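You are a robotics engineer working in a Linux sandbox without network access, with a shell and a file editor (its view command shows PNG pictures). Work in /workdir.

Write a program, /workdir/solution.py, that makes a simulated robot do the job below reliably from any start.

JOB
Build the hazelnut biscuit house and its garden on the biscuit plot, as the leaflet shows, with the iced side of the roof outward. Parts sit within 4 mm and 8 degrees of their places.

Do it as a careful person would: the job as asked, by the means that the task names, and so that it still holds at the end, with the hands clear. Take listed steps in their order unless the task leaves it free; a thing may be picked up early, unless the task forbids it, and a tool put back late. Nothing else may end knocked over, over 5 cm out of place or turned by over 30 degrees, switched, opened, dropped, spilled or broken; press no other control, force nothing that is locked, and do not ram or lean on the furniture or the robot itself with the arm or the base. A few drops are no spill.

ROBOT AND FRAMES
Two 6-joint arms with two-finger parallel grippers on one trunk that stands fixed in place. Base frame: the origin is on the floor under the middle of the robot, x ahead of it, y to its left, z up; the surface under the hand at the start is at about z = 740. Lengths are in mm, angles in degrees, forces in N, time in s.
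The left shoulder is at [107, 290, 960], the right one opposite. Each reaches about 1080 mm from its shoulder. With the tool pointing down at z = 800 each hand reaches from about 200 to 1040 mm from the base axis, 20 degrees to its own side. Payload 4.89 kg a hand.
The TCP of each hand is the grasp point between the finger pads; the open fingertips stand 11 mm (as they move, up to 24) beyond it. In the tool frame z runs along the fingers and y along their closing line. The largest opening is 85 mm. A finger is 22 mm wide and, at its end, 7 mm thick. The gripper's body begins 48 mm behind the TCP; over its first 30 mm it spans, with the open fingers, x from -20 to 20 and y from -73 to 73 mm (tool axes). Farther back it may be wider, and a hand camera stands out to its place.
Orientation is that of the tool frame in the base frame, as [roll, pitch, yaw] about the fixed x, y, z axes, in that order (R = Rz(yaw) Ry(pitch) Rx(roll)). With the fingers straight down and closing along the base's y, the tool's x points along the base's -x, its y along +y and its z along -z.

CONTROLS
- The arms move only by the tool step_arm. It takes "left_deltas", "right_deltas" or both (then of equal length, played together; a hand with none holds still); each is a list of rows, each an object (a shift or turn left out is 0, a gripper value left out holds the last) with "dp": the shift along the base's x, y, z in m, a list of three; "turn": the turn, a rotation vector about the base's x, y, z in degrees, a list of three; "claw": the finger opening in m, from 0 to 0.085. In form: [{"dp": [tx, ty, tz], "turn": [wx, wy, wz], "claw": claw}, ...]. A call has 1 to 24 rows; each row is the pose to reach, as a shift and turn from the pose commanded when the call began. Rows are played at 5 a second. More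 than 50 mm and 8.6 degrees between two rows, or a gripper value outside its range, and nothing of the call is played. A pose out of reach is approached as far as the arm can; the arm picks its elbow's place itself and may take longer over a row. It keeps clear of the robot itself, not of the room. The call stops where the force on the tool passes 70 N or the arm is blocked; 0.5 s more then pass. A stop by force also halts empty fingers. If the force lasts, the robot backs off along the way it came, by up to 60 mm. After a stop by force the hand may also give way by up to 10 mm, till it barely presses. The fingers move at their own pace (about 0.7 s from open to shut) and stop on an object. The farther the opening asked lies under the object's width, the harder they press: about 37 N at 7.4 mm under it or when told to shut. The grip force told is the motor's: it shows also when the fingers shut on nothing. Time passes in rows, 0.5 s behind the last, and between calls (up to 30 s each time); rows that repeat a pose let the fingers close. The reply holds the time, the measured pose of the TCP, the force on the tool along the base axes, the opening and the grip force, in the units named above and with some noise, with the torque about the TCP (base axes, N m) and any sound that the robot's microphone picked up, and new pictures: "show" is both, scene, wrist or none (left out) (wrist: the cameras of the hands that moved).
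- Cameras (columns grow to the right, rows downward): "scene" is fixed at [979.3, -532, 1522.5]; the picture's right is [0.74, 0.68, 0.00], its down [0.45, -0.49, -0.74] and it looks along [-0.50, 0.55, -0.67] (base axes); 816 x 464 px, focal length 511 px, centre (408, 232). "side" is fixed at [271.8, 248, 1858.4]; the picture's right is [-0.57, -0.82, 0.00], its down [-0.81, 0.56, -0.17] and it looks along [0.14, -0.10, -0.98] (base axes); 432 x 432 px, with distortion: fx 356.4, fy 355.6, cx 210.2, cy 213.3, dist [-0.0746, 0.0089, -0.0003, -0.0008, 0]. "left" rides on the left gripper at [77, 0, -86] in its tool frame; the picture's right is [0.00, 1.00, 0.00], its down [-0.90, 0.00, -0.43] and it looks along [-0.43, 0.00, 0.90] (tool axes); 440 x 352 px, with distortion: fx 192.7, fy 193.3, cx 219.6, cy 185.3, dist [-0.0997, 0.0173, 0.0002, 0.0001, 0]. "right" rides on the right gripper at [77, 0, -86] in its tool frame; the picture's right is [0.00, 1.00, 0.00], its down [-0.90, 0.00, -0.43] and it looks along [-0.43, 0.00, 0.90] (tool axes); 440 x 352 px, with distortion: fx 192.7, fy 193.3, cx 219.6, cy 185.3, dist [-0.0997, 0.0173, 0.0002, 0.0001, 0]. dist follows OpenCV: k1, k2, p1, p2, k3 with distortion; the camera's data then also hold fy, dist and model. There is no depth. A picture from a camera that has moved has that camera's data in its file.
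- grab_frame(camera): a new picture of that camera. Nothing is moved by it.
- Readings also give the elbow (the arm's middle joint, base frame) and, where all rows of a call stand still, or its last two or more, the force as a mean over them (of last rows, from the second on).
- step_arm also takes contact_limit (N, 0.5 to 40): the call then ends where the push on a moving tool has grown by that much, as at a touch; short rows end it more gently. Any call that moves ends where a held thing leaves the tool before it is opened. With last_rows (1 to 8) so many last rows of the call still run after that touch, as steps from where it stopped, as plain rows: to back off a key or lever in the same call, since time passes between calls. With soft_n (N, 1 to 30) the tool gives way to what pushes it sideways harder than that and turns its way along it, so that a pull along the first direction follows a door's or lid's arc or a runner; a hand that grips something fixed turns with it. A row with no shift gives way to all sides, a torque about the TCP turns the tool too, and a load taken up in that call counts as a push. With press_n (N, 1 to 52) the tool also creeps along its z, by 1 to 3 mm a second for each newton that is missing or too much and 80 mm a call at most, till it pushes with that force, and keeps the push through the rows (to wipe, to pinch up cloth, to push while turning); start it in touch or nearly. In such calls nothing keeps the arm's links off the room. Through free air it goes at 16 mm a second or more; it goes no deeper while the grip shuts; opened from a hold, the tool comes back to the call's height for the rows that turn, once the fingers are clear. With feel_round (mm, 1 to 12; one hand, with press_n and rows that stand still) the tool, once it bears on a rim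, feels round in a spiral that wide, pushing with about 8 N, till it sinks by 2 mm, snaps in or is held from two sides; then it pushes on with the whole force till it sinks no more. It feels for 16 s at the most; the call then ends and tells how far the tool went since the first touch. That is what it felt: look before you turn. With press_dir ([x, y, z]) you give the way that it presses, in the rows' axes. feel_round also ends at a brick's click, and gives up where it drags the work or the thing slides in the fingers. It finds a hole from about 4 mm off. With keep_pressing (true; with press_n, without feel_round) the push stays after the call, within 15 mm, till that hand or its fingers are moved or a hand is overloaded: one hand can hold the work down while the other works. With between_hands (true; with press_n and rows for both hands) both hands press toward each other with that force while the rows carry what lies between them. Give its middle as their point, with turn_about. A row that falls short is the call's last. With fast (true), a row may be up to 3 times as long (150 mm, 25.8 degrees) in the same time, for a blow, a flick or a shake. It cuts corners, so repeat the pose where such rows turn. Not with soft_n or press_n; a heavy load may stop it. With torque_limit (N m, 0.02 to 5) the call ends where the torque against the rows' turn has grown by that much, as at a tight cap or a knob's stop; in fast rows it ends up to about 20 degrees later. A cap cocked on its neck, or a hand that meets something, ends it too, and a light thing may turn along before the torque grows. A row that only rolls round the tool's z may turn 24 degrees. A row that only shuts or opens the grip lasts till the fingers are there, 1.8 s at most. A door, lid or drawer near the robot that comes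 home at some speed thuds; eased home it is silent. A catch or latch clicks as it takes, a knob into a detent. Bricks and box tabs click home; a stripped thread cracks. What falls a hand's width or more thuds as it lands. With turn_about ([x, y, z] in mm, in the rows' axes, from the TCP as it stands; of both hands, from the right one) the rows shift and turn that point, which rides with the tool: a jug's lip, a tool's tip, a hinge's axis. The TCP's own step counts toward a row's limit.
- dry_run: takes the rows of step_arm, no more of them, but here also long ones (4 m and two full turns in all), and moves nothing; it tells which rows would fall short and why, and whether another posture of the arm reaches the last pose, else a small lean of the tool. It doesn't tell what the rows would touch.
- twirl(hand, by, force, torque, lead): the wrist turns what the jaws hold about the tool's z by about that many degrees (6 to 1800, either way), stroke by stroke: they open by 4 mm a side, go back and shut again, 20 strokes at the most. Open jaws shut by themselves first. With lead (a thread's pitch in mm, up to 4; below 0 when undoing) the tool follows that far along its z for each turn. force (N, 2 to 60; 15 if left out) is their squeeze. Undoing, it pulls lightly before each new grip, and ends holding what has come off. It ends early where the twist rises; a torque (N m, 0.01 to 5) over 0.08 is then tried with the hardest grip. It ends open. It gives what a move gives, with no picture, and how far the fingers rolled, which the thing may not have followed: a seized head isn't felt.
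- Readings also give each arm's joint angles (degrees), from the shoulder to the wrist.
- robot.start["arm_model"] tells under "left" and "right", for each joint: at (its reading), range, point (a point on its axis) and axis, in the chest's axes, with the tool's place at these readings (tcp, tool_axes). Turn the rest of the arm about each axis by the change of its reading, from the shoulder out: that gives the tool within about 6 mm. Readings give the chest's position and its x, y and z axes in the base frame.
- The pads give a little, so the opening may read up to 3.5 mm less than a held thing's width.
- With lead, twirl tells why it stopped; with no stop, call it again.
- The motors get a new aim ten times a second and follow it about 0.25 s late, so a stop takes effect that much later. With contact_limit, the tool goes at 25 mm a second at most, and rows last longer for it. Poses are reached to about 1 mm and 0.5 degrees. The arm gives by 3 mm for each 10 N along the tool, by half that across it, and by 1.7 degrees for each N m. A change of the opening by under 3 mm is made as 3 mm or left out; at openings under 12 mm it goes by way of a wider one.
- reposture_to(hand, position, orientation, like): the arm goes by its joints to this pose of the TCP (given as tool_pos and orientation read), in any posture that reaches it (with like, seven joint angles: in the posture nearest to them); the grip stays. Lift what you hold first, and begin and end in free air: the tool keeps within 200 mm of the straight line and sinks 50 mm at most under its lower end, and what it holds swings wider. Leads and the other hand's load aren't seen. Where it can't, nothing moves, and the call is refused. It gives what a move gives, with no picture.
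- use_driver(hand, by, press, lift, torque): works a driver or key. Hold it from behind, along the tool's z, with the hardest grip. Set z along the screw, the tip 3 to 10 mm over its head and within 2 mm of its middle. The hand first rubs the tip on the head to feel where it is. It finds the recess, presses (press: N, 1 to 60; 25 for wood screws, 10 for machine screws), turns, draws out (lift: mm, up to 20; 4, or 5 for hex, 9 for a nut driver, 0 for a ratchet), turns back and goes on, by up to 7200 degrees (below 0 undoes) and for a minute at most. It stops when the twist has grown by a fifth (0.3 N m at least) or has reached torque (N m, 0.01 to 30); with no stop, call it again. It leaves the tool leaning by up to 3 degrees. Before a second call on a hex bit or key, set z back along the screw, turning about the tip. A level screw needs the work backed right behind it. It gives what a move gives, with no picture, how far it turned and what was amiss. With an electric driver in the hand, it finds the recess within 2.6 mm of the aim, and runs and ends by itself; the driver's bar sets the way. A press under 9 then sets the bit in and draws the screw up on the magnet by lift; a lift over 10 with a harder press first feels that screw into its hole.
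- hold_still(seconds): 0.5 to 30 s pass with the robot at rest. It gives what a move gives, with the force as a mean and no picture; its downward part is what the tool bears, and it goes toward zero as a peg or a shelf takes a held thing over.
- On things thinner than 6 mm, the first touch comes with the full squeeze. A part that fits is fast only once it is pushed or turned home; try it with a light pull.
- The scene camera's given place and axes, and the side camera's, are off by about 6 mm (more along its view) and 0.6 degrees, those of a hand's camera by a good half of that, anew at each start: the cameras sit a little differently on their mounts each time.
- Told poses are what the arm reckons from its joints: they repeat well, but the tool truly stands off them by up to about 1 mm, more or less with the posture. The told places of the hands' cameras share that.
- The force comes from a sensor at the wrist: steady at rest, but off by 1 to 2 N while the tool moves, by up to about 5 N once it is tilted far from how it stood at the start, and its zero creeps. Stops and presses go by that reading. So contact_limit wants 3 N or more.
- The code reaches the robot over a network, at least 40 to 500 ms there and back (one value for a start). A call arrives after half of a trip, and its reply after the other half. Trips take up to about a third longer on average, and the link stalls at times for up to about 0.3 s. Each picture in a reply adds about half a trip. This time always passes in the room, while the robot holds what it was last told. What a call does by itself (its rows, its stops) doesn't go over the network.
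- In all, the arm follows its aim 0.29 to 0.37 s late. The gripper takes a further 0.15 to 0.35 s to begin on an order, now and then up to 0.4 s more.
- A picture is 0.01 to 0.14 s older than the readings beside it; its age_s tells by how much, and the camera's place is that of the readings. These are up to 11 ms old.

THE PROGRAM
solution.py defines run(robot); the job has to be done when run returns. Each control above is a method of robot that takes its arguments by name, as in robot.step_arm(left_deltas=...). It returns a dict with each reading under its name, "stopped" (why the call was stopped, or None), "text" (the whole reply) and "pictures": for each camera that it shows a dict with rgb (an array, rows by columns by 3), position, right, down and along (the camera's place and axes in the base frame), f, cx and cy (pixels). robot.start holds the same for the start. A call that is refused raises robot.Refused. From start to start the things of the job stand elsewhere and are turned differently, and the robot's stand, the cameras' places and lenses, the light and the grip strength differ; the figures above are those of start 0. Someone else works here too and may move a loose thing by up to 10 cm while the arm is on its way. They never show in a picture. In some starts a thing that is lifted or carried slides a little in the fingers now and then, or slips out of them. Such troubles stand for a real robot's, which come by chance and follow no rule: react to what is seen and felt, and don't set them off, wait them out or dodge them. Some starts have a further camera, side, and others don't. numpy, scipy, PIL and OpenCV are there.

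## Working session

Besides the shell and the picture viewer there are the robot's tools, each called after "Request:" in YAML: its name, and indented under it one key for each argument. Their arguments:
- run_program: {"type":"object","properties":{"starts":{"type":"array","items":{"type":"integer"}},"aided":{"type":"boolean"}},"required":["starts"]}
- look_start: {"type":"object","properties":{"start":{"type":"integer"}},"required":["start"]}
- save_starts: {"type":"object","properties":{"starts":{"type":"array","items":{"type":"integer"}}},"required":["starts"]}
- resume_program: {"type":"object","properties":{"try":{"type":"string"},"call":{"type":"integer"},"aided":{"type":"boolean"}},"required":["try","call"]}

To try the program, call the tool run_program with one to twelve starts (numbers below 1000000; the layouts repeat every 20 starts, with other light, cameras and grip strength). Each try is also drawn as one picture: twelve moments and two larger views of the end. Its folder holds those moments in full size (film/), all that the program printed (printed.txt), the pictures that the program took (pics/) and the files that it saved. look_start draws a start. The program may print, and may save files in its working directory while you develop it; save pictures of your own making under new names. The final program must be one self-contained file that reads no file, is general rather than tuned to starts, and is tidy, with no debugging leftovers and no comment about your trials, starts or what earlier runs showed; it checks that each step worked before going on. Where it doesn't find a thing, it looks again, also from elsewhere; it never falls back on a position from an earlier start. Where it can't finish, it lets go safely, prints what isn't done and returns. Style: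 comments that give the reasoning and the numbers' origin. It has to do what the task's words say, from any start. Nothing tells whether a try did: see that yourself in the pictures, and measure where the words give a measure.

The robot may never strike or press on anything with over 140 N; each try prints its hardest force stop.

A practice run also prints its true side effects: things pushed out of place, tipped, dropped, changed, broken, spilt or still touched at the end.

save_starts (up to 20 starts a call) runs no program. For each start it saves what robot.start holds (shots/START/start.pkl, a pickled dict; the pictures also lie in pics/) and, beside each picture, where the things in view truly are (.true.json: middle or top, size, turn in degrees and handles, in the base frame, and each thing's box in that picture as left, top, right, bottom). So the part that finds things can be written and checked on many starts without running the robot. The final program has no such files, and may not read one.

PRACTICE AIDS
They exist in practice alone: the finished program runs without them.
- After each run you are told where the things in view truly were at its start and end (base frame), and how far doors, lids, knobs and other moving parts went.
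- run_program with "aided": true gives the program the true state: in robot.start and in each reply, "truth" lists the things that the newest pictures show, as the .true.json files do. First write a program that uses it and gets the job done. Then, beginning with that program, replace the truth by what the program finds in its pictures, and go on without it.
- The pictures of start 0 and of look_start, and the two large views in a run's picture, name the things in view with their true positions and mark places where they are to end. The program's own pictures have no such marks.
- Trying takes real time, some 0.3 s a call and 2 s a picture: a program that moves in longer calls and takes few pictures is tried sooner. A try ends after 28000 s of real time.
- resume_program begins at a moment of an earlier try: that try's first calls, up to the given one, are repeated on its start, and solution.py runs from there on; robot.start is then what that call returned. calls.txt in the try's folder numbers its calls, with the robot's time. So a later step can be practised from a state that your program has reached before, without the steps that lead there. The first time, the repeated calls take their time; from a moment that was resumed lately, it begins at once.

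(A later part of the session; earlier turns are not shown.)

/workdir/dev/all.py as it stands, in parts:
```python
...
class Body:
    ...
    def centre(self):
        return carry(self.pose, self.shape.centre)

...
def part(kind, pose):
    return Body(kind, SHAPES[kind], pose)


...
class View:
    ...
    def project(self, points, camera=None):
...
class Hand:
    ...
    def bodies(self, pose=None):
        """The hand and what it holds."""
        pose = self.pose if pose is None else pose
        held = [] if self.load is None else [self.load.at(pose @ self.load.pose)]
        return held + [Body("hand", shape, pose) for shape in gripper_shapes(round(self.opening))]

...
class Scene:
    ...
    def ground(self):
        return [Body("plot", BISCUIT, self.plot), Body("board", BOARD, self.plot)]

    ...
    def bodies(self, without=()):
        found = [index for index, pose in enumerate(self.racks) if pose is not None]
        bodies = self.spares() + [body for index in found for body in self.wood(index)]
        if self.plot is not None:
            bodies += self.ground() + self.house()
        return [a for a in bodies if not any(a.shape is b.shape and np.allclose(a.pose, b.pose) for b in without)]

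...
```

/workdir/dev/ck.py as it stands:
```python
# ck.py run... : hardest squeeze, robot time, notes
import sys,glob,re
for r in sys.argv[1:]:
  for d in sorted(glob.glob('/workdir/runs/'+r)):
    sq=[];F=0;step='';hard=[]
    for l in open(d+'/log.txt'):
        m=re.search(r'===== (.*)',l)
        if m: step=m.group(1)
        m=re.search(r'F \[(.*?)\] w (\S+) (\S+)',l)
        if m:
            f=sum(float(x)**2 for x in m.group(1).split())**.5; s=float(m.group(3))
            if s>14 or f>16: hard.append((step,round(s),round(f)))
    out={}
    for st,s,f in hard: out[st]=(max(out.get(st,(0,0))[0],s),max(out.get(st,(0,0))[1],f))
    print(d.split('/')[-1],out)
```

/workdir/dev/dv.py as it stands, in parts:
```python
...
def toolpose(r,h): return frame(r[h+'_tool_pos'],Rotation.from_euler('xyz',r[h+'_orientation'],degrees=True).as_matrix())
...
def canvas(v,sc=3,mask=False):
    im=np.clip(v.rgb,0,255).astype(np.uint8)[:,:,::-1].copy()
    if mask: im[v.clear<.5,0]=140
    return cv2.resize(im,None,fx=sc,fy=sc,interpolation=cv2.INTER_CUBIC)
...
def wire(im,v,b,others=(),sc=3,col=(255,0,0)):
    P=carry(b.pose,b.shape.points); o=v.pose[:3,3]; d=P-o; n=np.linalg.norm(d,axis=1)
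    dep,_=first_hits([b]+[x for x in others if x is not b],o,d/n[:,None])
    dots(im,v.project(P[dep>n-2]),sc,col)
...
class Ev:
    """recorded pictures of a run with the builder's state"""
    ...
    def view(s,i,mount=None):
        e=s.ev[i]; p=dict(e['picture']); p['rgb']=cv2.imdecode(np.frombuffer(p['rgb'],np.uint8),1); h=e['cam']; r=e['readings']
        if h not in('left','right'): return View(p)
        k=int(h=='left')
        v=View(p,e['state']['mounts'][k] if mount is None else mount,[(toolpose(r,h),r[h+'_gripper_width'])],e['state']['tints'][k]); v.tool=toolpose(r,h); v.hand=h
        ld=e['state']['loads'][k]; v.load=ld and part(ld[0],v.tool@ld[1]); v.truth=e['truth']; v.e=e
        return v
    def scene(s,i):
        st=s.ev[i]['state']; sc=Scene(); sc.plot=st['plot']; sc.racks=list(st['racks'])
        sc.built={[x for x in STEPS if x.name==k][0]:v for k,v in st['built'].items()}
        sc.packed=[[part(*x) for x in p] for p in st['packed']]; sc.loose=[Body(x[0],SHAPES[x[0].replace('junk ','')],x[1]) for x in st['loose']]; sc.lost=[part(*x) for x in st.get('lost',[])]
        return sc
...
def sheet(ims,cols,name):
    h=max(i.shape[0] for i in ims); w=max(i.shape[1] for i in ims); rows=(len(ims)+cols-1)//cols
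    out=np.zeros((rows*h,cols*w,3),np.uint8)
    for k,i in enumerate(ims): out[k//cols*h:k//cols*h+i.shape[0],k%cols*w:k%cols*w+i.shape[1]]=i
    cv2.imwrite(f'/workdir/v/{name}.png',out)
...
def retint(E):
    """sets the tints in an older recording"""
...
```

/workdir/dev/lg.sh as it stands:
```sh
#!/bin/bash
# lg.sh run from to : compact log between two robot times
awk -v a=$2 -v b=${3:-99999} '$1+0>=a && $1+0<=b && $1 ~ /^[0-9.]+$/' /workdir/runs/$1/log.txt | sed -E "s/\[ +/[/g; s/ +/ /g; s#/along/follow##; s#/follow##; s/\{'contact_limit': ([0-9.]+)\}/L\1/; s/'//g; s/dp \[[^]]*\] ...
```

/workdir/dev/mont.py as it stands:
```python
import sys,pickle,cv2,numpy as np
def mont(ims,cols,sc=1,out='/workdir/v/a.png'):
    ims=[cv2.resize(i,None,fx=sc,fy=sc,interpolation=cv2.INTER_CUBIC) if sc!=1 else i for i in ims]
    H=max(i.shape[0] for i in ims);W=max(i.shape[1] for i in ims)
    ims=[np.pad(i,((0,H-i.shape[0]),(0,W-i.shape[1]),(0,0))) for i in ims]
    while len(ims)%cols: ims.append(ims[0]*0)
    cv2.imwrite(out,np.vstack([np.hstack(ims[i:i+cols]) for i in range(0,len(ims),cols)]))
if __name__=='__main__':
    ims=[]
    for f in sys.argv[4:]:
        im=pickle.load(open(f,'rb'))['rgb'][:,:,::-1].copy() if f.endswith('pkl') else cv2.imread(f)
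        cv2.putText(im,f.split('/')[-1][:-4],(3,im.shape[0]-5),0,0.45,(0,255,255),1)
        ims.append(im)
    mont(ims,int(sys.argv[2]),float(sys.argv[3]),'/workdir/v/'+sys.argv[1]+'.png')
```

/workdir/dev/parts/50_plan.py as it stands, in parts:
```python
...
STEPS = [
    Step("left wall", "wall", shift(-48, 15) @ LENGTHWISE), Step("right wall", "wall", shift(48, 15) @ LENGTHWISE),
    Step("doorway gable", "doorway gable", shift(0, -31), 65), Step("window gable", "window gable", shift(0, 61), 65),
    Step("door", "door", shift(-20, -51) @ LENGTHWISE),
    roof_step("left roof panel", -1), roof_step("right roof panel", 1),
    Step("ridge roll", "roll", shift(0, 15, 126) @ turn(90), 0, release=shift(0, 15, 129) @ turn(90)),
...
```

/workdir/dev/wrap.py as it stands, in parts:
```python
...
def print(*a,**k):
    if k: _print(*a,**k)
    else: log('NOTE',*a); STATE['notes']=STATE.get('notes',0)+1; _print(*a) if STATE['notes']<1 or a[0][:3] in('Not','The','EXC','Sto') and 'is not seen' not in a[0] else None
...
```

```bash
cd /workdir/dev; python3 notes.py '035*' | grep -vE "^[0-9]+ [a-z ]+:$"; python3 ck.py '035*'
```

```text
035_start106
1138 right gate post: The house and its garden are built
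035_start126
194 window gable: there is no view of
788 right gate post: The house and its garden are built
035_start146
757 right gate post: The house and its garden are built
035_start19
558 right fir foot: there is no view of right fir NOTIN F96(z776 y0.0)
1030 left front fence: there is no view of+ SLIP F136(z770 y0.0)
1266 right gate post: The house and its garden are built
035_start39
548 right fir foot: there is no view of right fir NOTIN F99(z776 y0.0)
957 left front fence: there is no view of+
1095 right gate post: The house and its garden are built
035_start59
512 right fir foot: there is no view of
741 left front fence:++
870 right gate post: The house and its garden are built
035_start106 {'left wall': (18, 2), 'right wall': (18, 1), 'doorway gable': (18, 2), 'door': (18, 2), 'left roof panel': (18, 3), 'right roof panel': (18, 2), 'left fir foot': (18, 2), 'left fir crown': (18, 1), 'left side fence': (18, 2), 'right side fence': (17, 2), 'left front fence': (17, 1), 'right front fence': (17, 1)}
035_start126 {}
035_start146 {}
035_start19 {'left wall': (19, 1), 'right wall': (19, 2), 'doorway gable': (20, 3), 'left roof panel': (20, 3), 'right roof panel': (20, 2), 'left fir foot': (20, 1), 'right fir crown': (20, 1), 'left side fence': (20, 3), 'right side fence': (20, 1), 'left front fence': (20, 2), 'right front fence': (20, 1)}
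035_start39 {'right fir foot': (28, 3)}
035_start59 {}
```

```bash
cd /workdir/dev; W=170 ./lg.sh 035_start59 512 535 | head -12; W=170 ./lg.sh 035_start126 194 215 | head; grep -n "dry_run" ../runs/035_start59/calls.txt | sed -n 60,64p | cut -c1-300; W=170 ./lg.sh 035_start39 560 700 | grep -vE "w (1[0-9]|2[0-9]|8[0-9])\.. 0\.[012] $" | head -50
```

```text
 512.9 #306 picture 67 left build/close_views/views/view
 512.9 icing 0.07190542420027815
 512.9 icing 0.0
 512.9 ===== right fir foot
 512.9 !!!!! TROUBLE there is no view of the foot
 512.9 NOTE Right fir foot: there is no view of the foot.
 512.9 #337 l free_hands/fingers 2 -> [703.6 122.9 858.3] [179.9 -0.1 -88.4] F [-0.3 0. -0.6] w 25.9 0.1 
 521.9 #339 l straight 9 -> [702.9 123. 943.1] [179.9 -0.1 -88.4] F [0.1 0.2 -0.1] w 25.9 0.1 
 524.6 ===== right fir foot
 524.6 #341 l views 8 -> [670.6 270.9 856.9] [180. 0.2 -89.4] F [0.5 -0.5 0.1] w 20.8 0.1 
 527.8 #342 picture 68 left seize/close_views/views/view
 527.8 #344 l views 5 -> [579.8 268.9 856. ] [-179.9 0.2 -89.4] F [0.2 0.1 -0.8] w 20.8 0.1 
 194.6 #124 picture 31 right build/close_views/views/view
 194.6 ===== window gable
 194.6 !!!!! TROUBLE there is no view of the window gable
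 194.6 NOTE Window gable: there is no view of the window gable.
 194.6 #155 r free_hands/fingers 2 -> [448.6 -23. 923.7] [-179.8 0. -10.6] F [0.3 0.8 0. ] w 26.0 0.1 
 203.0 #157 r straight 9 -> [449.3 -23.6 1008.6] [-179.8 0. -10.6] F [-0.3 0.1 -0.1] w 26.0 0.0 
 205.7 ===== window gable
 205.7 #159 r views 12 -> [578.6 -199.3 912.3] [-179.8 0. -86.3] F [0.2 0.2 0.1] w 20.8 0.2 
 210.3 #160 picture 32 right seize/close_views/views/view
 210.3 #162 r views 5 -> [668.1 -193.9 912.5] [179.8 -0.1 -85.9] F [0. 0.2 0. ] w 20.8 0.0 
301:301 508.9 s dry_run
304:304 511.1 s dry_run
307:307 514.2 s dry_run
308:308 514.5 s dry_run
309:309 514.7 s dry_run
 562.4 ===== right fir foot
 565.6 #347 picture 70 left seize/close_views/views/view
 568.1 #350 picture 71 left seize/close_views/views/view
 573.5 #353 l grip/fingers 2 -> [625.5 234.8 796.6] [-179.9 -0.1 -90. ] F [-0.6 1.2 0.3] w 6.7 5.1 
 575.2 #354 l straight 5 -> [624.8 234.9 840.1] [-180. -0.1 -90. ] F [-0.4 0.5 -0.7] w 6.7 4.9 
 577.1 #355 l bring 24 -> [627.1 -151. 843.9] [-180. 0.1 -89.1] F [-0.8 0.8 -0.6] w 6.7 4.5 
 583.1 #356 l bring 3 -> [662.5 -135.7 845.1] [-179.9 0.1 -89. ] F [-0.7 0.8 -0.1] w 6.7 4.4 
 584.6 #357 picture 72 left run/work/build/view
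 584.6 #358 l insert/feel 19 L3 -> [664.3 -137.7 808.1] [179.8 -0.3 -89.5] F [-0.5 1.3 0.3] w 6.7 4.7 TOUCH 16
 595.0 #361 picture 73 right build/insert/watch/view
 595.0 #362 l straight 3 -> [664.4 -137.5 820. ] [179.8 -0.3 -89.5] F [-0.6 0.8 -0.6] w 6.7 4.8 
 597.0 #363 l insert/feel 13 L3 -> [663.7 -140.6 807.9] [-179.9 0.1 -89. ] F [-0.4 0.7 0.5] w 6.7 4.7 TOUCH 9
 599.6 #364 picture 74 right build/insert/watch/view
 599.6 #365 l straight 3 -> [663.9 -140.7 820.5] [-179.9 0.1 -89. ] F [-0.3 0.6 -0.9] w 6.7 4.7 
 601.5 #366 l insert/feel 13 L3 -> [663.9 -140.6 807.3] [-179.9 0.1 -89. ] F [-0.4 0.6 -0.1] w 6.7 4.6 TOUCH 9
 604.1 #367 picture 75 right build/insert/watch/view
 604.1 #368 l straight 3 -> [663.4 -141. 819.7] [-179.9 0.1 -89. ] F [-0.4 0.9 -0.7] w 6.7 4.5 
 606.0 #369 l insert/feel 13 L3 -> [664.7 -140.6 806.3] [179.9 1.5 -89. ] F [-0.7 0.7 0.2] w 6.7 5.1 TOUCH 10
 608.7 #370 picture 76 right build/insert/watch/view
 608.7 #371 l straight 3 -> [664.8 -140.8 819.2] [-180. 1.5 -89. ] F [-0.4 0.9 -0.5] w 6.7 4.4 
 610.7 #372 l insert/feel 13 L3 -> [663.5 -141.1 805.7] [-179.9 3.3 -89. ] F [-0.3 0.5 0. ] w 6.7 4.5 TOUCH 9
 613.1 #373 picture 77 right build/insert/watch/view
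 613.1 #374 l straight 3 -> [663.8 -141.1 818.5] [-179.9 3.3 -89. ] F [-1. 0.9 -0.7] w 6.7 4.6 
 615.1 #375 l insert/feel 13 L3 -> [663.3 -143.2 804.6] [-180. 4. -89.] F [-0.6 1.4 -0.1] w 6.7 4.2 TOUCH 9
 617.6 #376 picture 78 right build/insert/watch/view
 617.6 #377 l straight 3 -> [663.6 -143.1 817.3] [-180. 4. -89.] F [-0.4 1. -0.9] w 6.7 4.4 
 619.6 #378 l insert/feel 13 L3 -> [662.9 -143.2 803.6] [179.8 5.2 -89.4] F [-0.3 1. 0.9] w 6.7 5.0 TOUCH 10
 622.4 #379 picture 79 right build/insert/watch/view
 622.4 #380 l straight 3 -> [662.9 -143.2 815.9] [179.9 5.2 -89.4] F [-0.5 1.2 -0.8] w 6.7 4.4 
 624.3 #381 l insert/feel 13 L3 -> [665.5 -143.6 802.9] [-179.9 6.5 -88.8] F [-0.6 0.8 -0.3] w 6.7 4.8 TOUCH 9
 626.9 #382 picture 80 right build/insert/watch/view
 626.9 #383 l straight 3 -> [665.3 -143.6 815. ] [-179.8 6.5 -88.8] F [-0.8 1. -0.6] w 6.7 4.9 
 628.9 #384 l insert/feel 13 L3 -> [663.1 -142.7 801.4] [179.6 8.2 -89.3] F [-0.4 1. -0.1] w 6.7 4.6 TOUCH 10
 631.5 #385 picture 81 right build/insert/watch/view
 631.5 #386 l straight 3 -> [663.1 -142.6 814.1] [179.6 8.1 -89.3] F [-0.8 1.1 -0.9] w 6.7 4.8 
 633.5 #387 l insert/feel 13 L3 -> [664.8 -147.4 800.7] [-179.9 10.2 -88.9] F [-0.7 1.2 -0.4] w 6.7 4.6 TOUCH 9
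 636.1 #388 picture 82 right build/insert/watch/view
 636.1 #389 l straight 3 -> [664.7 -147.5 813. ] [-179.9 10.2 -88.9] F [-0.6 0.8 -0.8] w 6.7 4.6 
 638.0 #390 l insert/feel 13 L3 -> [663.4 -147.7 800. ] [-180. 10.9 -88.9] F [-0.8 1.1 -0.1] w 6.7 4.4 TOUCH 10
 640.8 #391 picture 83 right build/insert/watch/view
 640.8 #392 l straight 3 -> [663.3 -147.5 812.4] [-179.9 10.9 -88.9] F [-0.8 1.3 -1. ] w 6.7 4.1 
 642.8 #393 l insert/feel 13 L3 -> [665.3 -144. 799.6] [-179.9 12.3 -88.9] F [-0.8 1.4 -0.2] w 6.7 5.1 TOUCH 8
 645.1 #394 picture 84 right build/insert/watch/view
 645.1 #395 l straight 3 -> [665.1 -144.1 811.4] [-179.9 12.3 -88.9] F [-0.9 1.4 -1.1] w 6.7 4.8 
 647.1 #396 l insert/feel 13 L3 -> [661.8 -147.1 798.8] [-180. 12.8 -89.3] F [-0.9 1.6 0. ] w 6.7 4.4 TOUCH 10
 649.8 #397 picture 85 right build/insert/watch/view
 649.8 #398 l straight 3 -> [662.1 -146.9 810.9] [-180. 12.8 -89.3] F [-0.8 1. -1.1] w 6.7 5.3 
 651.7 #399 l insert/feel 13 L3 -> [666.2 -147.4 798.1] [179.9 13.5 -88.8] F [-1. 1.3 -0.2] w 6.7 4.7 TOUCH 9
 654.3 #400 picture 86 right build/insert/watch/view
 654.3 #401 l straight 3 -> [666. -147.4 810.9] [180. 13.5 -88.8] F [-0.9 1.3 -1.3] w 6.7 4.1 
```

```bash
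cd /workdir/dev; W=170 ./lg.sh 035_start59 535 575 | grep -E "feel|bring|watch" | head; F=1 W=170 ./lg.sh 035_start39 565 606 | grep -E "fit" | head -12; python3 - <<'EOF'
from dv import *
E=retint(Ev('035_start39')); ims=[]
for i in (72,73,74,79):
    v=E.view(i); e=E.ev[i]; sc=E.scene(min(i+1,200)); ld=E.ev[i+1]['state']['loads'][1]; body=part('foot',toolpose(e['readings'],'left')@ld[1])
    im=canvas(v,4); wire(im,v,body,sc.bodies(),4); wire(im,v,sc.ground()[0],[],4,(0,0,255))
    c=(v.project(body.centre)+.5)*4; h=260 if i==72 else 150
    ims.append(cv2.resize(cv2.getRectSubPix(im,(2*h,2*h),(float(c[0]),float(c[1]))),(300,300),interpolation=cv2.INTER_AREA))
    print(i,body.centre.round(1),(sc.plot@STEPS[10].place)[:3,3].round(1),[t['centre'] for t in e['truth'] or [] if 'foot' in t['name']])
sheet(ims,4,'a')
EOF
```

```text
 538.4 #350 l bring 24 -> [630.7 -151.5 844.6] [179.9 0.2 -88.4] F [-0.4 0. -0.4] w 6.8 3.4 
 544.3 #351 l bring 3 -> [665.9 -135.8 844.9] [179.9 0.2 -88.4] F [0.3 -0.2 -1. ] w 6.8 3.2 
 545.7 #353 l insert/feel 19 L3 -> [663.4 -138. 807.9] [-180. 0.2 -88.4] F [0.3 0.4 0.2] w 6.8 3.1 TOUCH 15
 549.7 #355 r watch 22 -> [573.2 -220. 836.6] [123.4 -17. 99.1] F [0.5 -3.8 -0.5] w 85.3 0.1 
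 555.8 #356 picture 71 right build/insert/watch/view
 557.5 #358 l insert/feel 13 L3 -> [663.8 -136.6 799.2] [-179.8 1.1 -88. ] F [0.5 0. 0. ] w 6.8 3.8 TOUCH 13
 568.1 fit [pick, seize, fit_spare] foot 1 step [-0.09 0.57 -0.27 -0.01 0.01 0.03] sup 0.85 seen 53
 584.6 fit [work, build, sight_plot] plot 1 step [2.33 0.69 0.47 0.01 -0.01 0.13] sup 0.77 seen 137
 595.0 fit [build, insert, watch] plot 1 step [0. 0. 0. 0. 0. 0.] [0.06 0.02 -0.16 0.01 0. -0. ] sup 0.14 seen 80
 595.0 fit [build, insert, watch] foot 1 step [-2.6 0. -1. -0. 0.08 0.01] sup 0.68 seen 36
 599.6 fit [build, insert, watch] plot 1 step [0. 0. 0. 0. 0. 0.] [0.02 0.01 -0.09 0. -0. -0. ] sup 0.14 seen 80
 599.6 fit [build, insert, watch] foot 1 step [-0.34 0. -0.46 -0. 0.6 0.01] sup 0.72 seen 38
 604.1 fit [build, insert, watch] plot 1 step [0. 0. 0. 0. 0. 0.] [-0.01 0.01 -0.06 0. -0. -0. ] sup 0.14 seen 80
 604.1 fit [build, insert, watch] foot 1 step [-0.23 0. -0.46 -0. 0.66 0.01] sup 0.73 seen 36
72 [ 662.5 -135.9  823.7] [ 663.9 -138.   760. ] []
73 [ 664.3 -135.4  787.8] [ 663.9 -138.   760. ] []
74 [ 663.7 -137.9  788. ] [ 663.9 -138.   760. ] []
79 [ 662.8 -138.   788. ] [ 663.9 -138.   760. ] []
```

View /workdir/v/a.png

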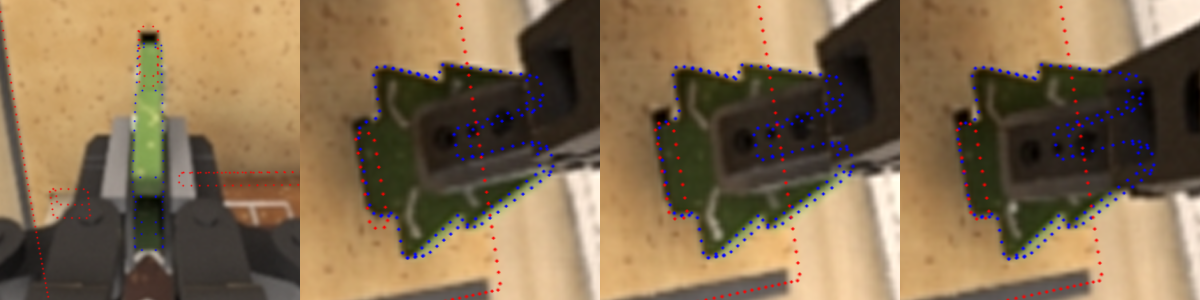

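```bash
cd /workdir/dev; wc -l parts/*.py; cat parts/75_look.py
```

```text
   270 parts/10_geo.py
   134 parts/20_see.py
   152 parts/25_fit.py
   116 parts/30_world.py
   245 parts/40_arm.py
   350 parts/50_plan.py
   121 parts/60_scene.py
   199 parts/65_search.py
    82 parts/70_move.py
   257 parts/75_look.py
   205 parts/78_choose.py
   347 parts/80_build.py
  2478 total

# ----------------------------------------------------------------------------- looking

class Eyes(Arms):
    def views(self, hand, poses, claw=None):
        """Pictures from those of the poses that the hand can take, each raised if need be."""
        self.park(self.other(hand))
        obstacles, views = self.scene.obstacles(), []
        for pose in poses:
            for raised in (moved(pose, (0, 0, lift)) for lift in (0, 15, 30, 50, 80)):
                if self.usable(hand, raised, claw or hand.opening, obstacles, 12):
                    way = self.way(hand, raised, claw)
                    if way is not None and hand.gets_through(paced(way, 200)):
                        hand.along(way, 200, claw)
                        views.append(hand.view())
                        break
        return views

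    def look_about(self, target, distance, lean, bearing=0):
        """Pictures of a place from above and from four sides, by the hand that has more of them in reach."""
        obstacles, poses = self.scene.obstacles(), {hand: [] for hand in self.hands}
        for hand, spin in itertools.product(self.hands, [(0, 0)] + arc(0, 0, lean, bearing + np.arange(0, 360, 90))):
            options = (viewpoint(target, distance + more, heading, share * np.array(spin))
                       for share, more in ((1, 0), (1, 60), (0.6, 30)) for heading in (0, -50, 50, -100, 100))
            poses[hand] += itertools.islice(
                (pose for pose in options if self.usable(hand, pose, 85, obstacles, 19) and hand.strain(pose) < 4), 1)
        hand = max(self.hands, key=lambda hand: len(poses[hand]) + hand.sign * target[1] / 1000)
        return self.views(hand, poses[hand], 85)

    def close_views(self, hand, tool, claw):
        """Pictures from either side of a tool pose, and from further spots till there are two."""
        side = 1 if carry(inverse(tool), hand.pose[:3, 3])[1] > 0 else -1
        views = []
        for x, y, z in ((-35, 45, -60), (-35, -45, -60), (-35, 0, -70), (-35, 90, -80), (-35, -90, -80), (0, 0, -120)):
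            if len(views) < 2:
                views += self.views(hand, [tool @ shift(x, side * y, z)], claw)
        return views

    def survey(self):
        """Finds the plot and the racks, first in the start's pictures, then in others from high up."""
        scene = self.scene
        views = [hand.view(self.robot.start["pictures"][hand.side]) for hand in self.hands]
        for ahead, bearing in ((520, 0), (680, 35), (None, -35)):
            scene.plot, _ = locate(views, [Body("plot", BISCUIT, np.eye(4))], plot_pattern(), PLOT_TOP)
            scene.racks = [locate(views, parts, parts_pattern(parts), RACK_FLOOR)[0] for parts in scene.packed]
            try:
                for index in (1, 0):
                    self.calibrate(self.hands[index])
                    self.survey_rack(index, bearing)
                return
            except Trouble as trouble:
                if ahead is None:
                    raise
                print(f"Looking again: {trouble}.")
            views = [view for hand in self.hands for view in self.views(
                hand, stance_poses([(ahead, hand.sign * y, TABLE + 350, 0, 0, 0) for y in (70, 330)]), 85)]

    def calibrate(self, hand):
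        """Finds how the camera sits on a hand, from views of the plot at several headings and leans."""
        scene = self.scene
        poses = [viewpoint(scene.plot[:3, 3], *pose) for pose in (
            (270, -90, (0, 0)), (260, -45, (-20, 0)), (260, 0, (0, -20)), (210, 0, (0, 0)),
            (260, 45, (20, 0)), (270, 90, (0, 0)))]
        views = self.views(hand, poses)
        plot = scene.ground()[:1]
        fit = Fit(views, plot, scene.bodies(plot), scene.plot)
        fit.refine((9, 9, 0, 0, 0, 5), (8, 5, 3, 2, 1.5), mount=(4, 4, 4, 0.6, 0.6, 0.6))
        if len(views) < 3 or fit.support < 0.7:
            raise Trouble("the plot is not clearly seen")
        hand.mount = hand.mount @ nudge(fit.step[6:])
        scene.plot = levelled(fit.pose, PLOT_TOP)
        hand.tint = hand.tint + colour_cast(views, scene.bodies())

    def fit_rack(self, views, index):
        scene = self.scene
        stock = scene.stock(index)
        fit = Fit(views, stock, scene.bodies(stock), scene.racks[index])
        return fit.search(span(12, 2), span(12, 2), [0], [0], [0], span(3, 1)).refine((3, 3, 1.5, 0, 0, 1))

    def survey_rack(self, index, bearing):
        """Measures a rack with the hand on its side, and sees which way the roof panels face."""
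        scene = self.scene
        rack = scene.racks[index]
        across = (turn(z=bearing) @ rack)[:2, 1]
        views = self.views(self.hands[index], [viewpoint(carry(rack, (0, 0, 40)), 250, 0, lean * across)
                                               for lean in (-26, 26)])
        fit = self.fit_rack(views, index) if views else None
        if fit is None or fit.support < 0.35:
            raise Trouble("a rack is not clearly seen")
        scene.racks[index] = levelled(fit.change() @ rack, RACK_FLOOR)
        for entry, roof in zip(scene.packed[index], scene.stock(index)):
            if roof.kind == "roof" and icing(views, roof, scene.bodies([roof])) < 0:
                entry.pose = entry.pose @ turn(z=180)

    def rack_has_moved(self, index):
        """Seeks a rack round its place, since someone may have shifted it."""
        scene, old = self.scene, self.scene.racks[index]
        views = self.look_about(old[:3, 3], 300, 25)
        pattern = parts_pattern(scene.packed[index])
        if not views or not pattern:
            return False
        before = self.fit_rack(views, index)
        scene.racks[index], _ = locate(views, scene.packed[index], pattern, RACK_FLOOR, old)
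        after = self.fit_rack(views, index)
        if after.support > max(before.support + 0.15, 0.5):
            scene.racks[index] = levelled(after.change() @ scene.racks[index], RACK_FLOOR)
        else:
            scene.racks[index] = levelled(before.change() @ old, RACK_FLOOR) if before.support > 0.5 else old
        return np.linalg.norm((scene.racks[index] - old)[:3, 3]) > 3

    def sight_plot(self, views, screens=()):
        """Takes the plot's pose as these views have it, since the arms' reckonings differ by a millimetre or two."""
        scene = self.scene
        plot = scene.ground()[:1]
        fit = Fit(views, plot, scene.bodies(plot) + list(screens), scene.plot)
        fit.refine((3, 3, 1, 0.15, 0.15, 1), (5, 3, 2, 1.5))
        if fit.seen > 40 and fit.support >= 0.5:
            scene.plot = levelled(fit.pose, PLOT_TOP)
        return fit.seen <= 40 or fit.support >= 0.5

    def seek_plot(self):
        scene = self.scene
        for distance, bearing in ((300, 0), (370, 45)):
            old, views = scene.plot, self.look_about(scene.plot[:3, 3], distance, 22, bearing)
            if self.sight_plot(views):
                return
            scene.plot, _ = locate(views, [Body("plot", BISCUIT, np.eye(4))], plot_pattern(), PLOT_TOP, old)
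            if self.sight_plot(views):
                return
            scene.plot = old
        raise Trouble("the plot is not found")

    def fit_spare(self, views, body):
        """The fit of a spare part near the pose that it is believed to have."""
        others = self.scene.bodies([body])
        if body in self.scene.loose:                # at most it has been nudged along the table
            fit = Fit(views, [body], others, frame(body.centre))
            return fit.search(span(6, 1), span(6, 1), [0], [0], [0], span(6, 3)).refine((3, 3, 0.7, 0.5, 0.5, 3))
        if body.kind == "roll":
            fit = Fit(views, [body], others)
            return fit.search(span(4, 1), span(4, 1), span(6, 2), [0], [0], [0]).refine((1.5, 1.5, 3, 1, 1, 0))
        fit = Fit(views, [body], others, body.pose @ shift(z=np.min(body.shape.points[:, 2])))
        if body.kind in RODS:
            return fit.search(span(5, 1), span(5, 1), [0], [0], [0], [0]).refine((2, 2, 1, 1, 1, 1))
        # A panel stands upright between its rails or leans on one of them.
        fit.search(span(6, 1), span(4, 1), [0], [-16, -13, -10, 0, 10, 13, 16], [0], [0])
        return fit.refine((3, 2, 1, 3 if fit.step[3] else 0.5, 0.5, 0.7))

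    def fit_held(self, views, hand):
        """The fit of a part in a hand; it may have slid along the pads and swung about the line between them."""
        load, *gripper = hand.bodies()
        others, fits = self.scene.bodies() + gripper, []
        pinch = hand.pose @ shift(z=fingertip(hand.opening) - min(hand.depth / 2, 12))
        for swing in span(45, 15):
            fit = Fit(views, [load.at(pinch @ turn(y=swing) @ inverse(pinch) @ load.pose)], others, pinch)
            fit.search(span(14, 2), span(1.5, 1.5), span(14, 2), [0], span(7.5, 2.5), [0])
            fits.append(fit.refine((3, 1.5, 3, 2, 4, 2), (4, 3, 2, 1.5)))
        return max(fits, key=worth)

    def review(self, views, newest=None):
        """Counts those built parts as lost that the views do not show at their places."""
        scene = self.scene
        for step, body in zip(list(scene.built), scene.house()):
            fit = Fit(views, [body], scene.bodies([body]))
            if step is newest:                      # it may have stuck on its way in
                out = step.way_out @ step.place[:3, :3] * (step.entry + 1.5)
                fit.search(*(np.linspace(0, far, int(abs(far) / 1.5) + 1) for far in out), [0], [0], [0])
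            fit.refine((2, 2, 2, 2, 2, 0 if body.kind in ("post", "roll") else 2))
            if step is newest:
                amiss = fit.seen < 15 or fit.support < 0.45 or not sits(body.at(fit.pose), body.pose)
            else:
                amiss = fit.seen > 15 + body.shape.radius and fit.support < 0.25    # a glimpse edge on tells nothing
            if amiss or (body.kind == "roof" and icing(views, body, scene.bodies([body])) < -0.05):
                print(f"The {step.name} is not seen at its place.")
                del scene.built[step]
                scene.lost.append(body)

    def find(self, body, rounds):
        """Searches for a lost part round its last place, and at later rounds further off."""
        scene = self.scene
        places = [body.centre[:2]] + [body.centre[:2] + offset for offset in ring(0, 0, 230, 6)] * (rounds > 0)
        for place in places:
            views = self.look_about((*place, PLOT_TOP), 270, 30, 45 * rounds)
            if len(views) < 3:
                continue
            self.sight_plot(views)
            hints = [body] + scene.haunts(body.kind)
            fit = search(views, body.kind, scene.among(scene.bodies()), place, 170, hints)
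            if credence(fit) < 0.3:
                continue
            seen = body.at(fit.pose)
            scene.lost.append(seen)                 # so that the hand keeps clear of it while it looks closer
            try:
                views += self.look_about(seen.centre, 180, 35, 45 * rounds + 45)
            finally:
                scene.lost.remove(seen)
            fit = search(views, body.kind, scene.among(scene.bodies()), seen.centre, 100, hints + [seen])
            if credence(fit) > (0.65 if body.kind == "chimney" else 0.5) and fit.seen > 60:    # rails look like it
                return self.accept(views, body, body.at(fit.pose))
        raise Trouble(f"the {body.kind} is not found")

    def accept(self, views, lost, seen):
        """Takes a part that has been found into the scene: as built if it sits at a place of its kind."""
        scene = self.scene
        if seen.kind == "roof" and icing(views, seen, scene.bodies()) < 0:
            seen = seen.at(seen.pose @ turn(z=180))
        scene.lost.remove(lost)
        for step in STEPS:
            if step.kind == seen.kind and step not in scene.built and sits(seen, scene.plot @ step.place):
                scene.built[step] = step.place
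                return
        scene.loose.append(settled(seen, scene.among(scene.bodies())))

    def lookout(self, hand):
        """The other hand's way to a pose from which it sees the held part well, or None."""
        watcher, load = self.other(hand), hand.held
        obstacles, screens = self.scene.obstacles(), self.scene.bodies() + hand.bodies()[1:]
        points = carry(load.pose, thinned(load.shape.points, 60))
        options = []
        for distance, lean, bearing in itertools.product((210, 270, 330), (30, 44, 58), ring(0, 0, 1, 18)):
            lean = lean * np.array(bearing)
            eye = carry(viewpoint(load.centre, distance, 0, lean), CAMERA[:3, 3])
            sight = points - eye
            seen = np.mean(first_hits(screens, eye, unit(sight))[0] > np.linalg.norm(sight, axis=1) - 1)
            facing = abs(unit(load.centre - eye) @ load.pose[:3, 1])
            options.append((seen * facing * (250 / distance) ** 0.5, distance, lean))
        for _, distance, lean in sorted(options, key=lambda option: -option[0]):
            for heading in (0, -45, 45, -90, 90):
                pose = viewpoint(load.centre, distance, heading, lean)
                if self.usable(watcher, pose, 85, obstacles, 19) and self.elbow_room(watcher, pose) > 60:
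                    way = self.way(watcher, pose, room=45)
                    if way is not None:
                        return way
        return None

    def watch(self, hand):
        """Measures with the other hand's camera how a panel has slid and turned between the pads."""
        scene, watcher = self.scene, self.other(hand)
        if watcher.parked:
            way = self.lookout(hand)
            if way is None:
                return False
            watcher.along(way, 250)
        view, plot = watcher.view(), scene.ground()[:1]
        # The two arms disagree by a millimetre or so; the plot is the mark that they share.
        fit = Fit([view], plot, scene.bodies(plot) + hand.bodies())
        fit.refine((0,) * 6, mount=(1.5, 1.5, 1.5, 0.2, 0.2, 0.2))
        view.mount = view.mount @ nudge(fit.step[6:])
        load, *gripper = hand.bodies()
        fit = Fit([view], [load], scene.bodies() + gripper, hand.pose @ shift(z=SHUT_TIP - 12))
        fit.search(span(8, 2), [0], np.arange(-12, hand.depth, 1.5), [0], span(24, 3), [0])
        fit.refine((2, 0.3, 3, 0.3, 3, 0.3))
        if fit.support < 0.6 or fit.seen < 20:
            return False
        hand.load.pose = inverse(hand.pose) @ fit.pose
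        return True
```

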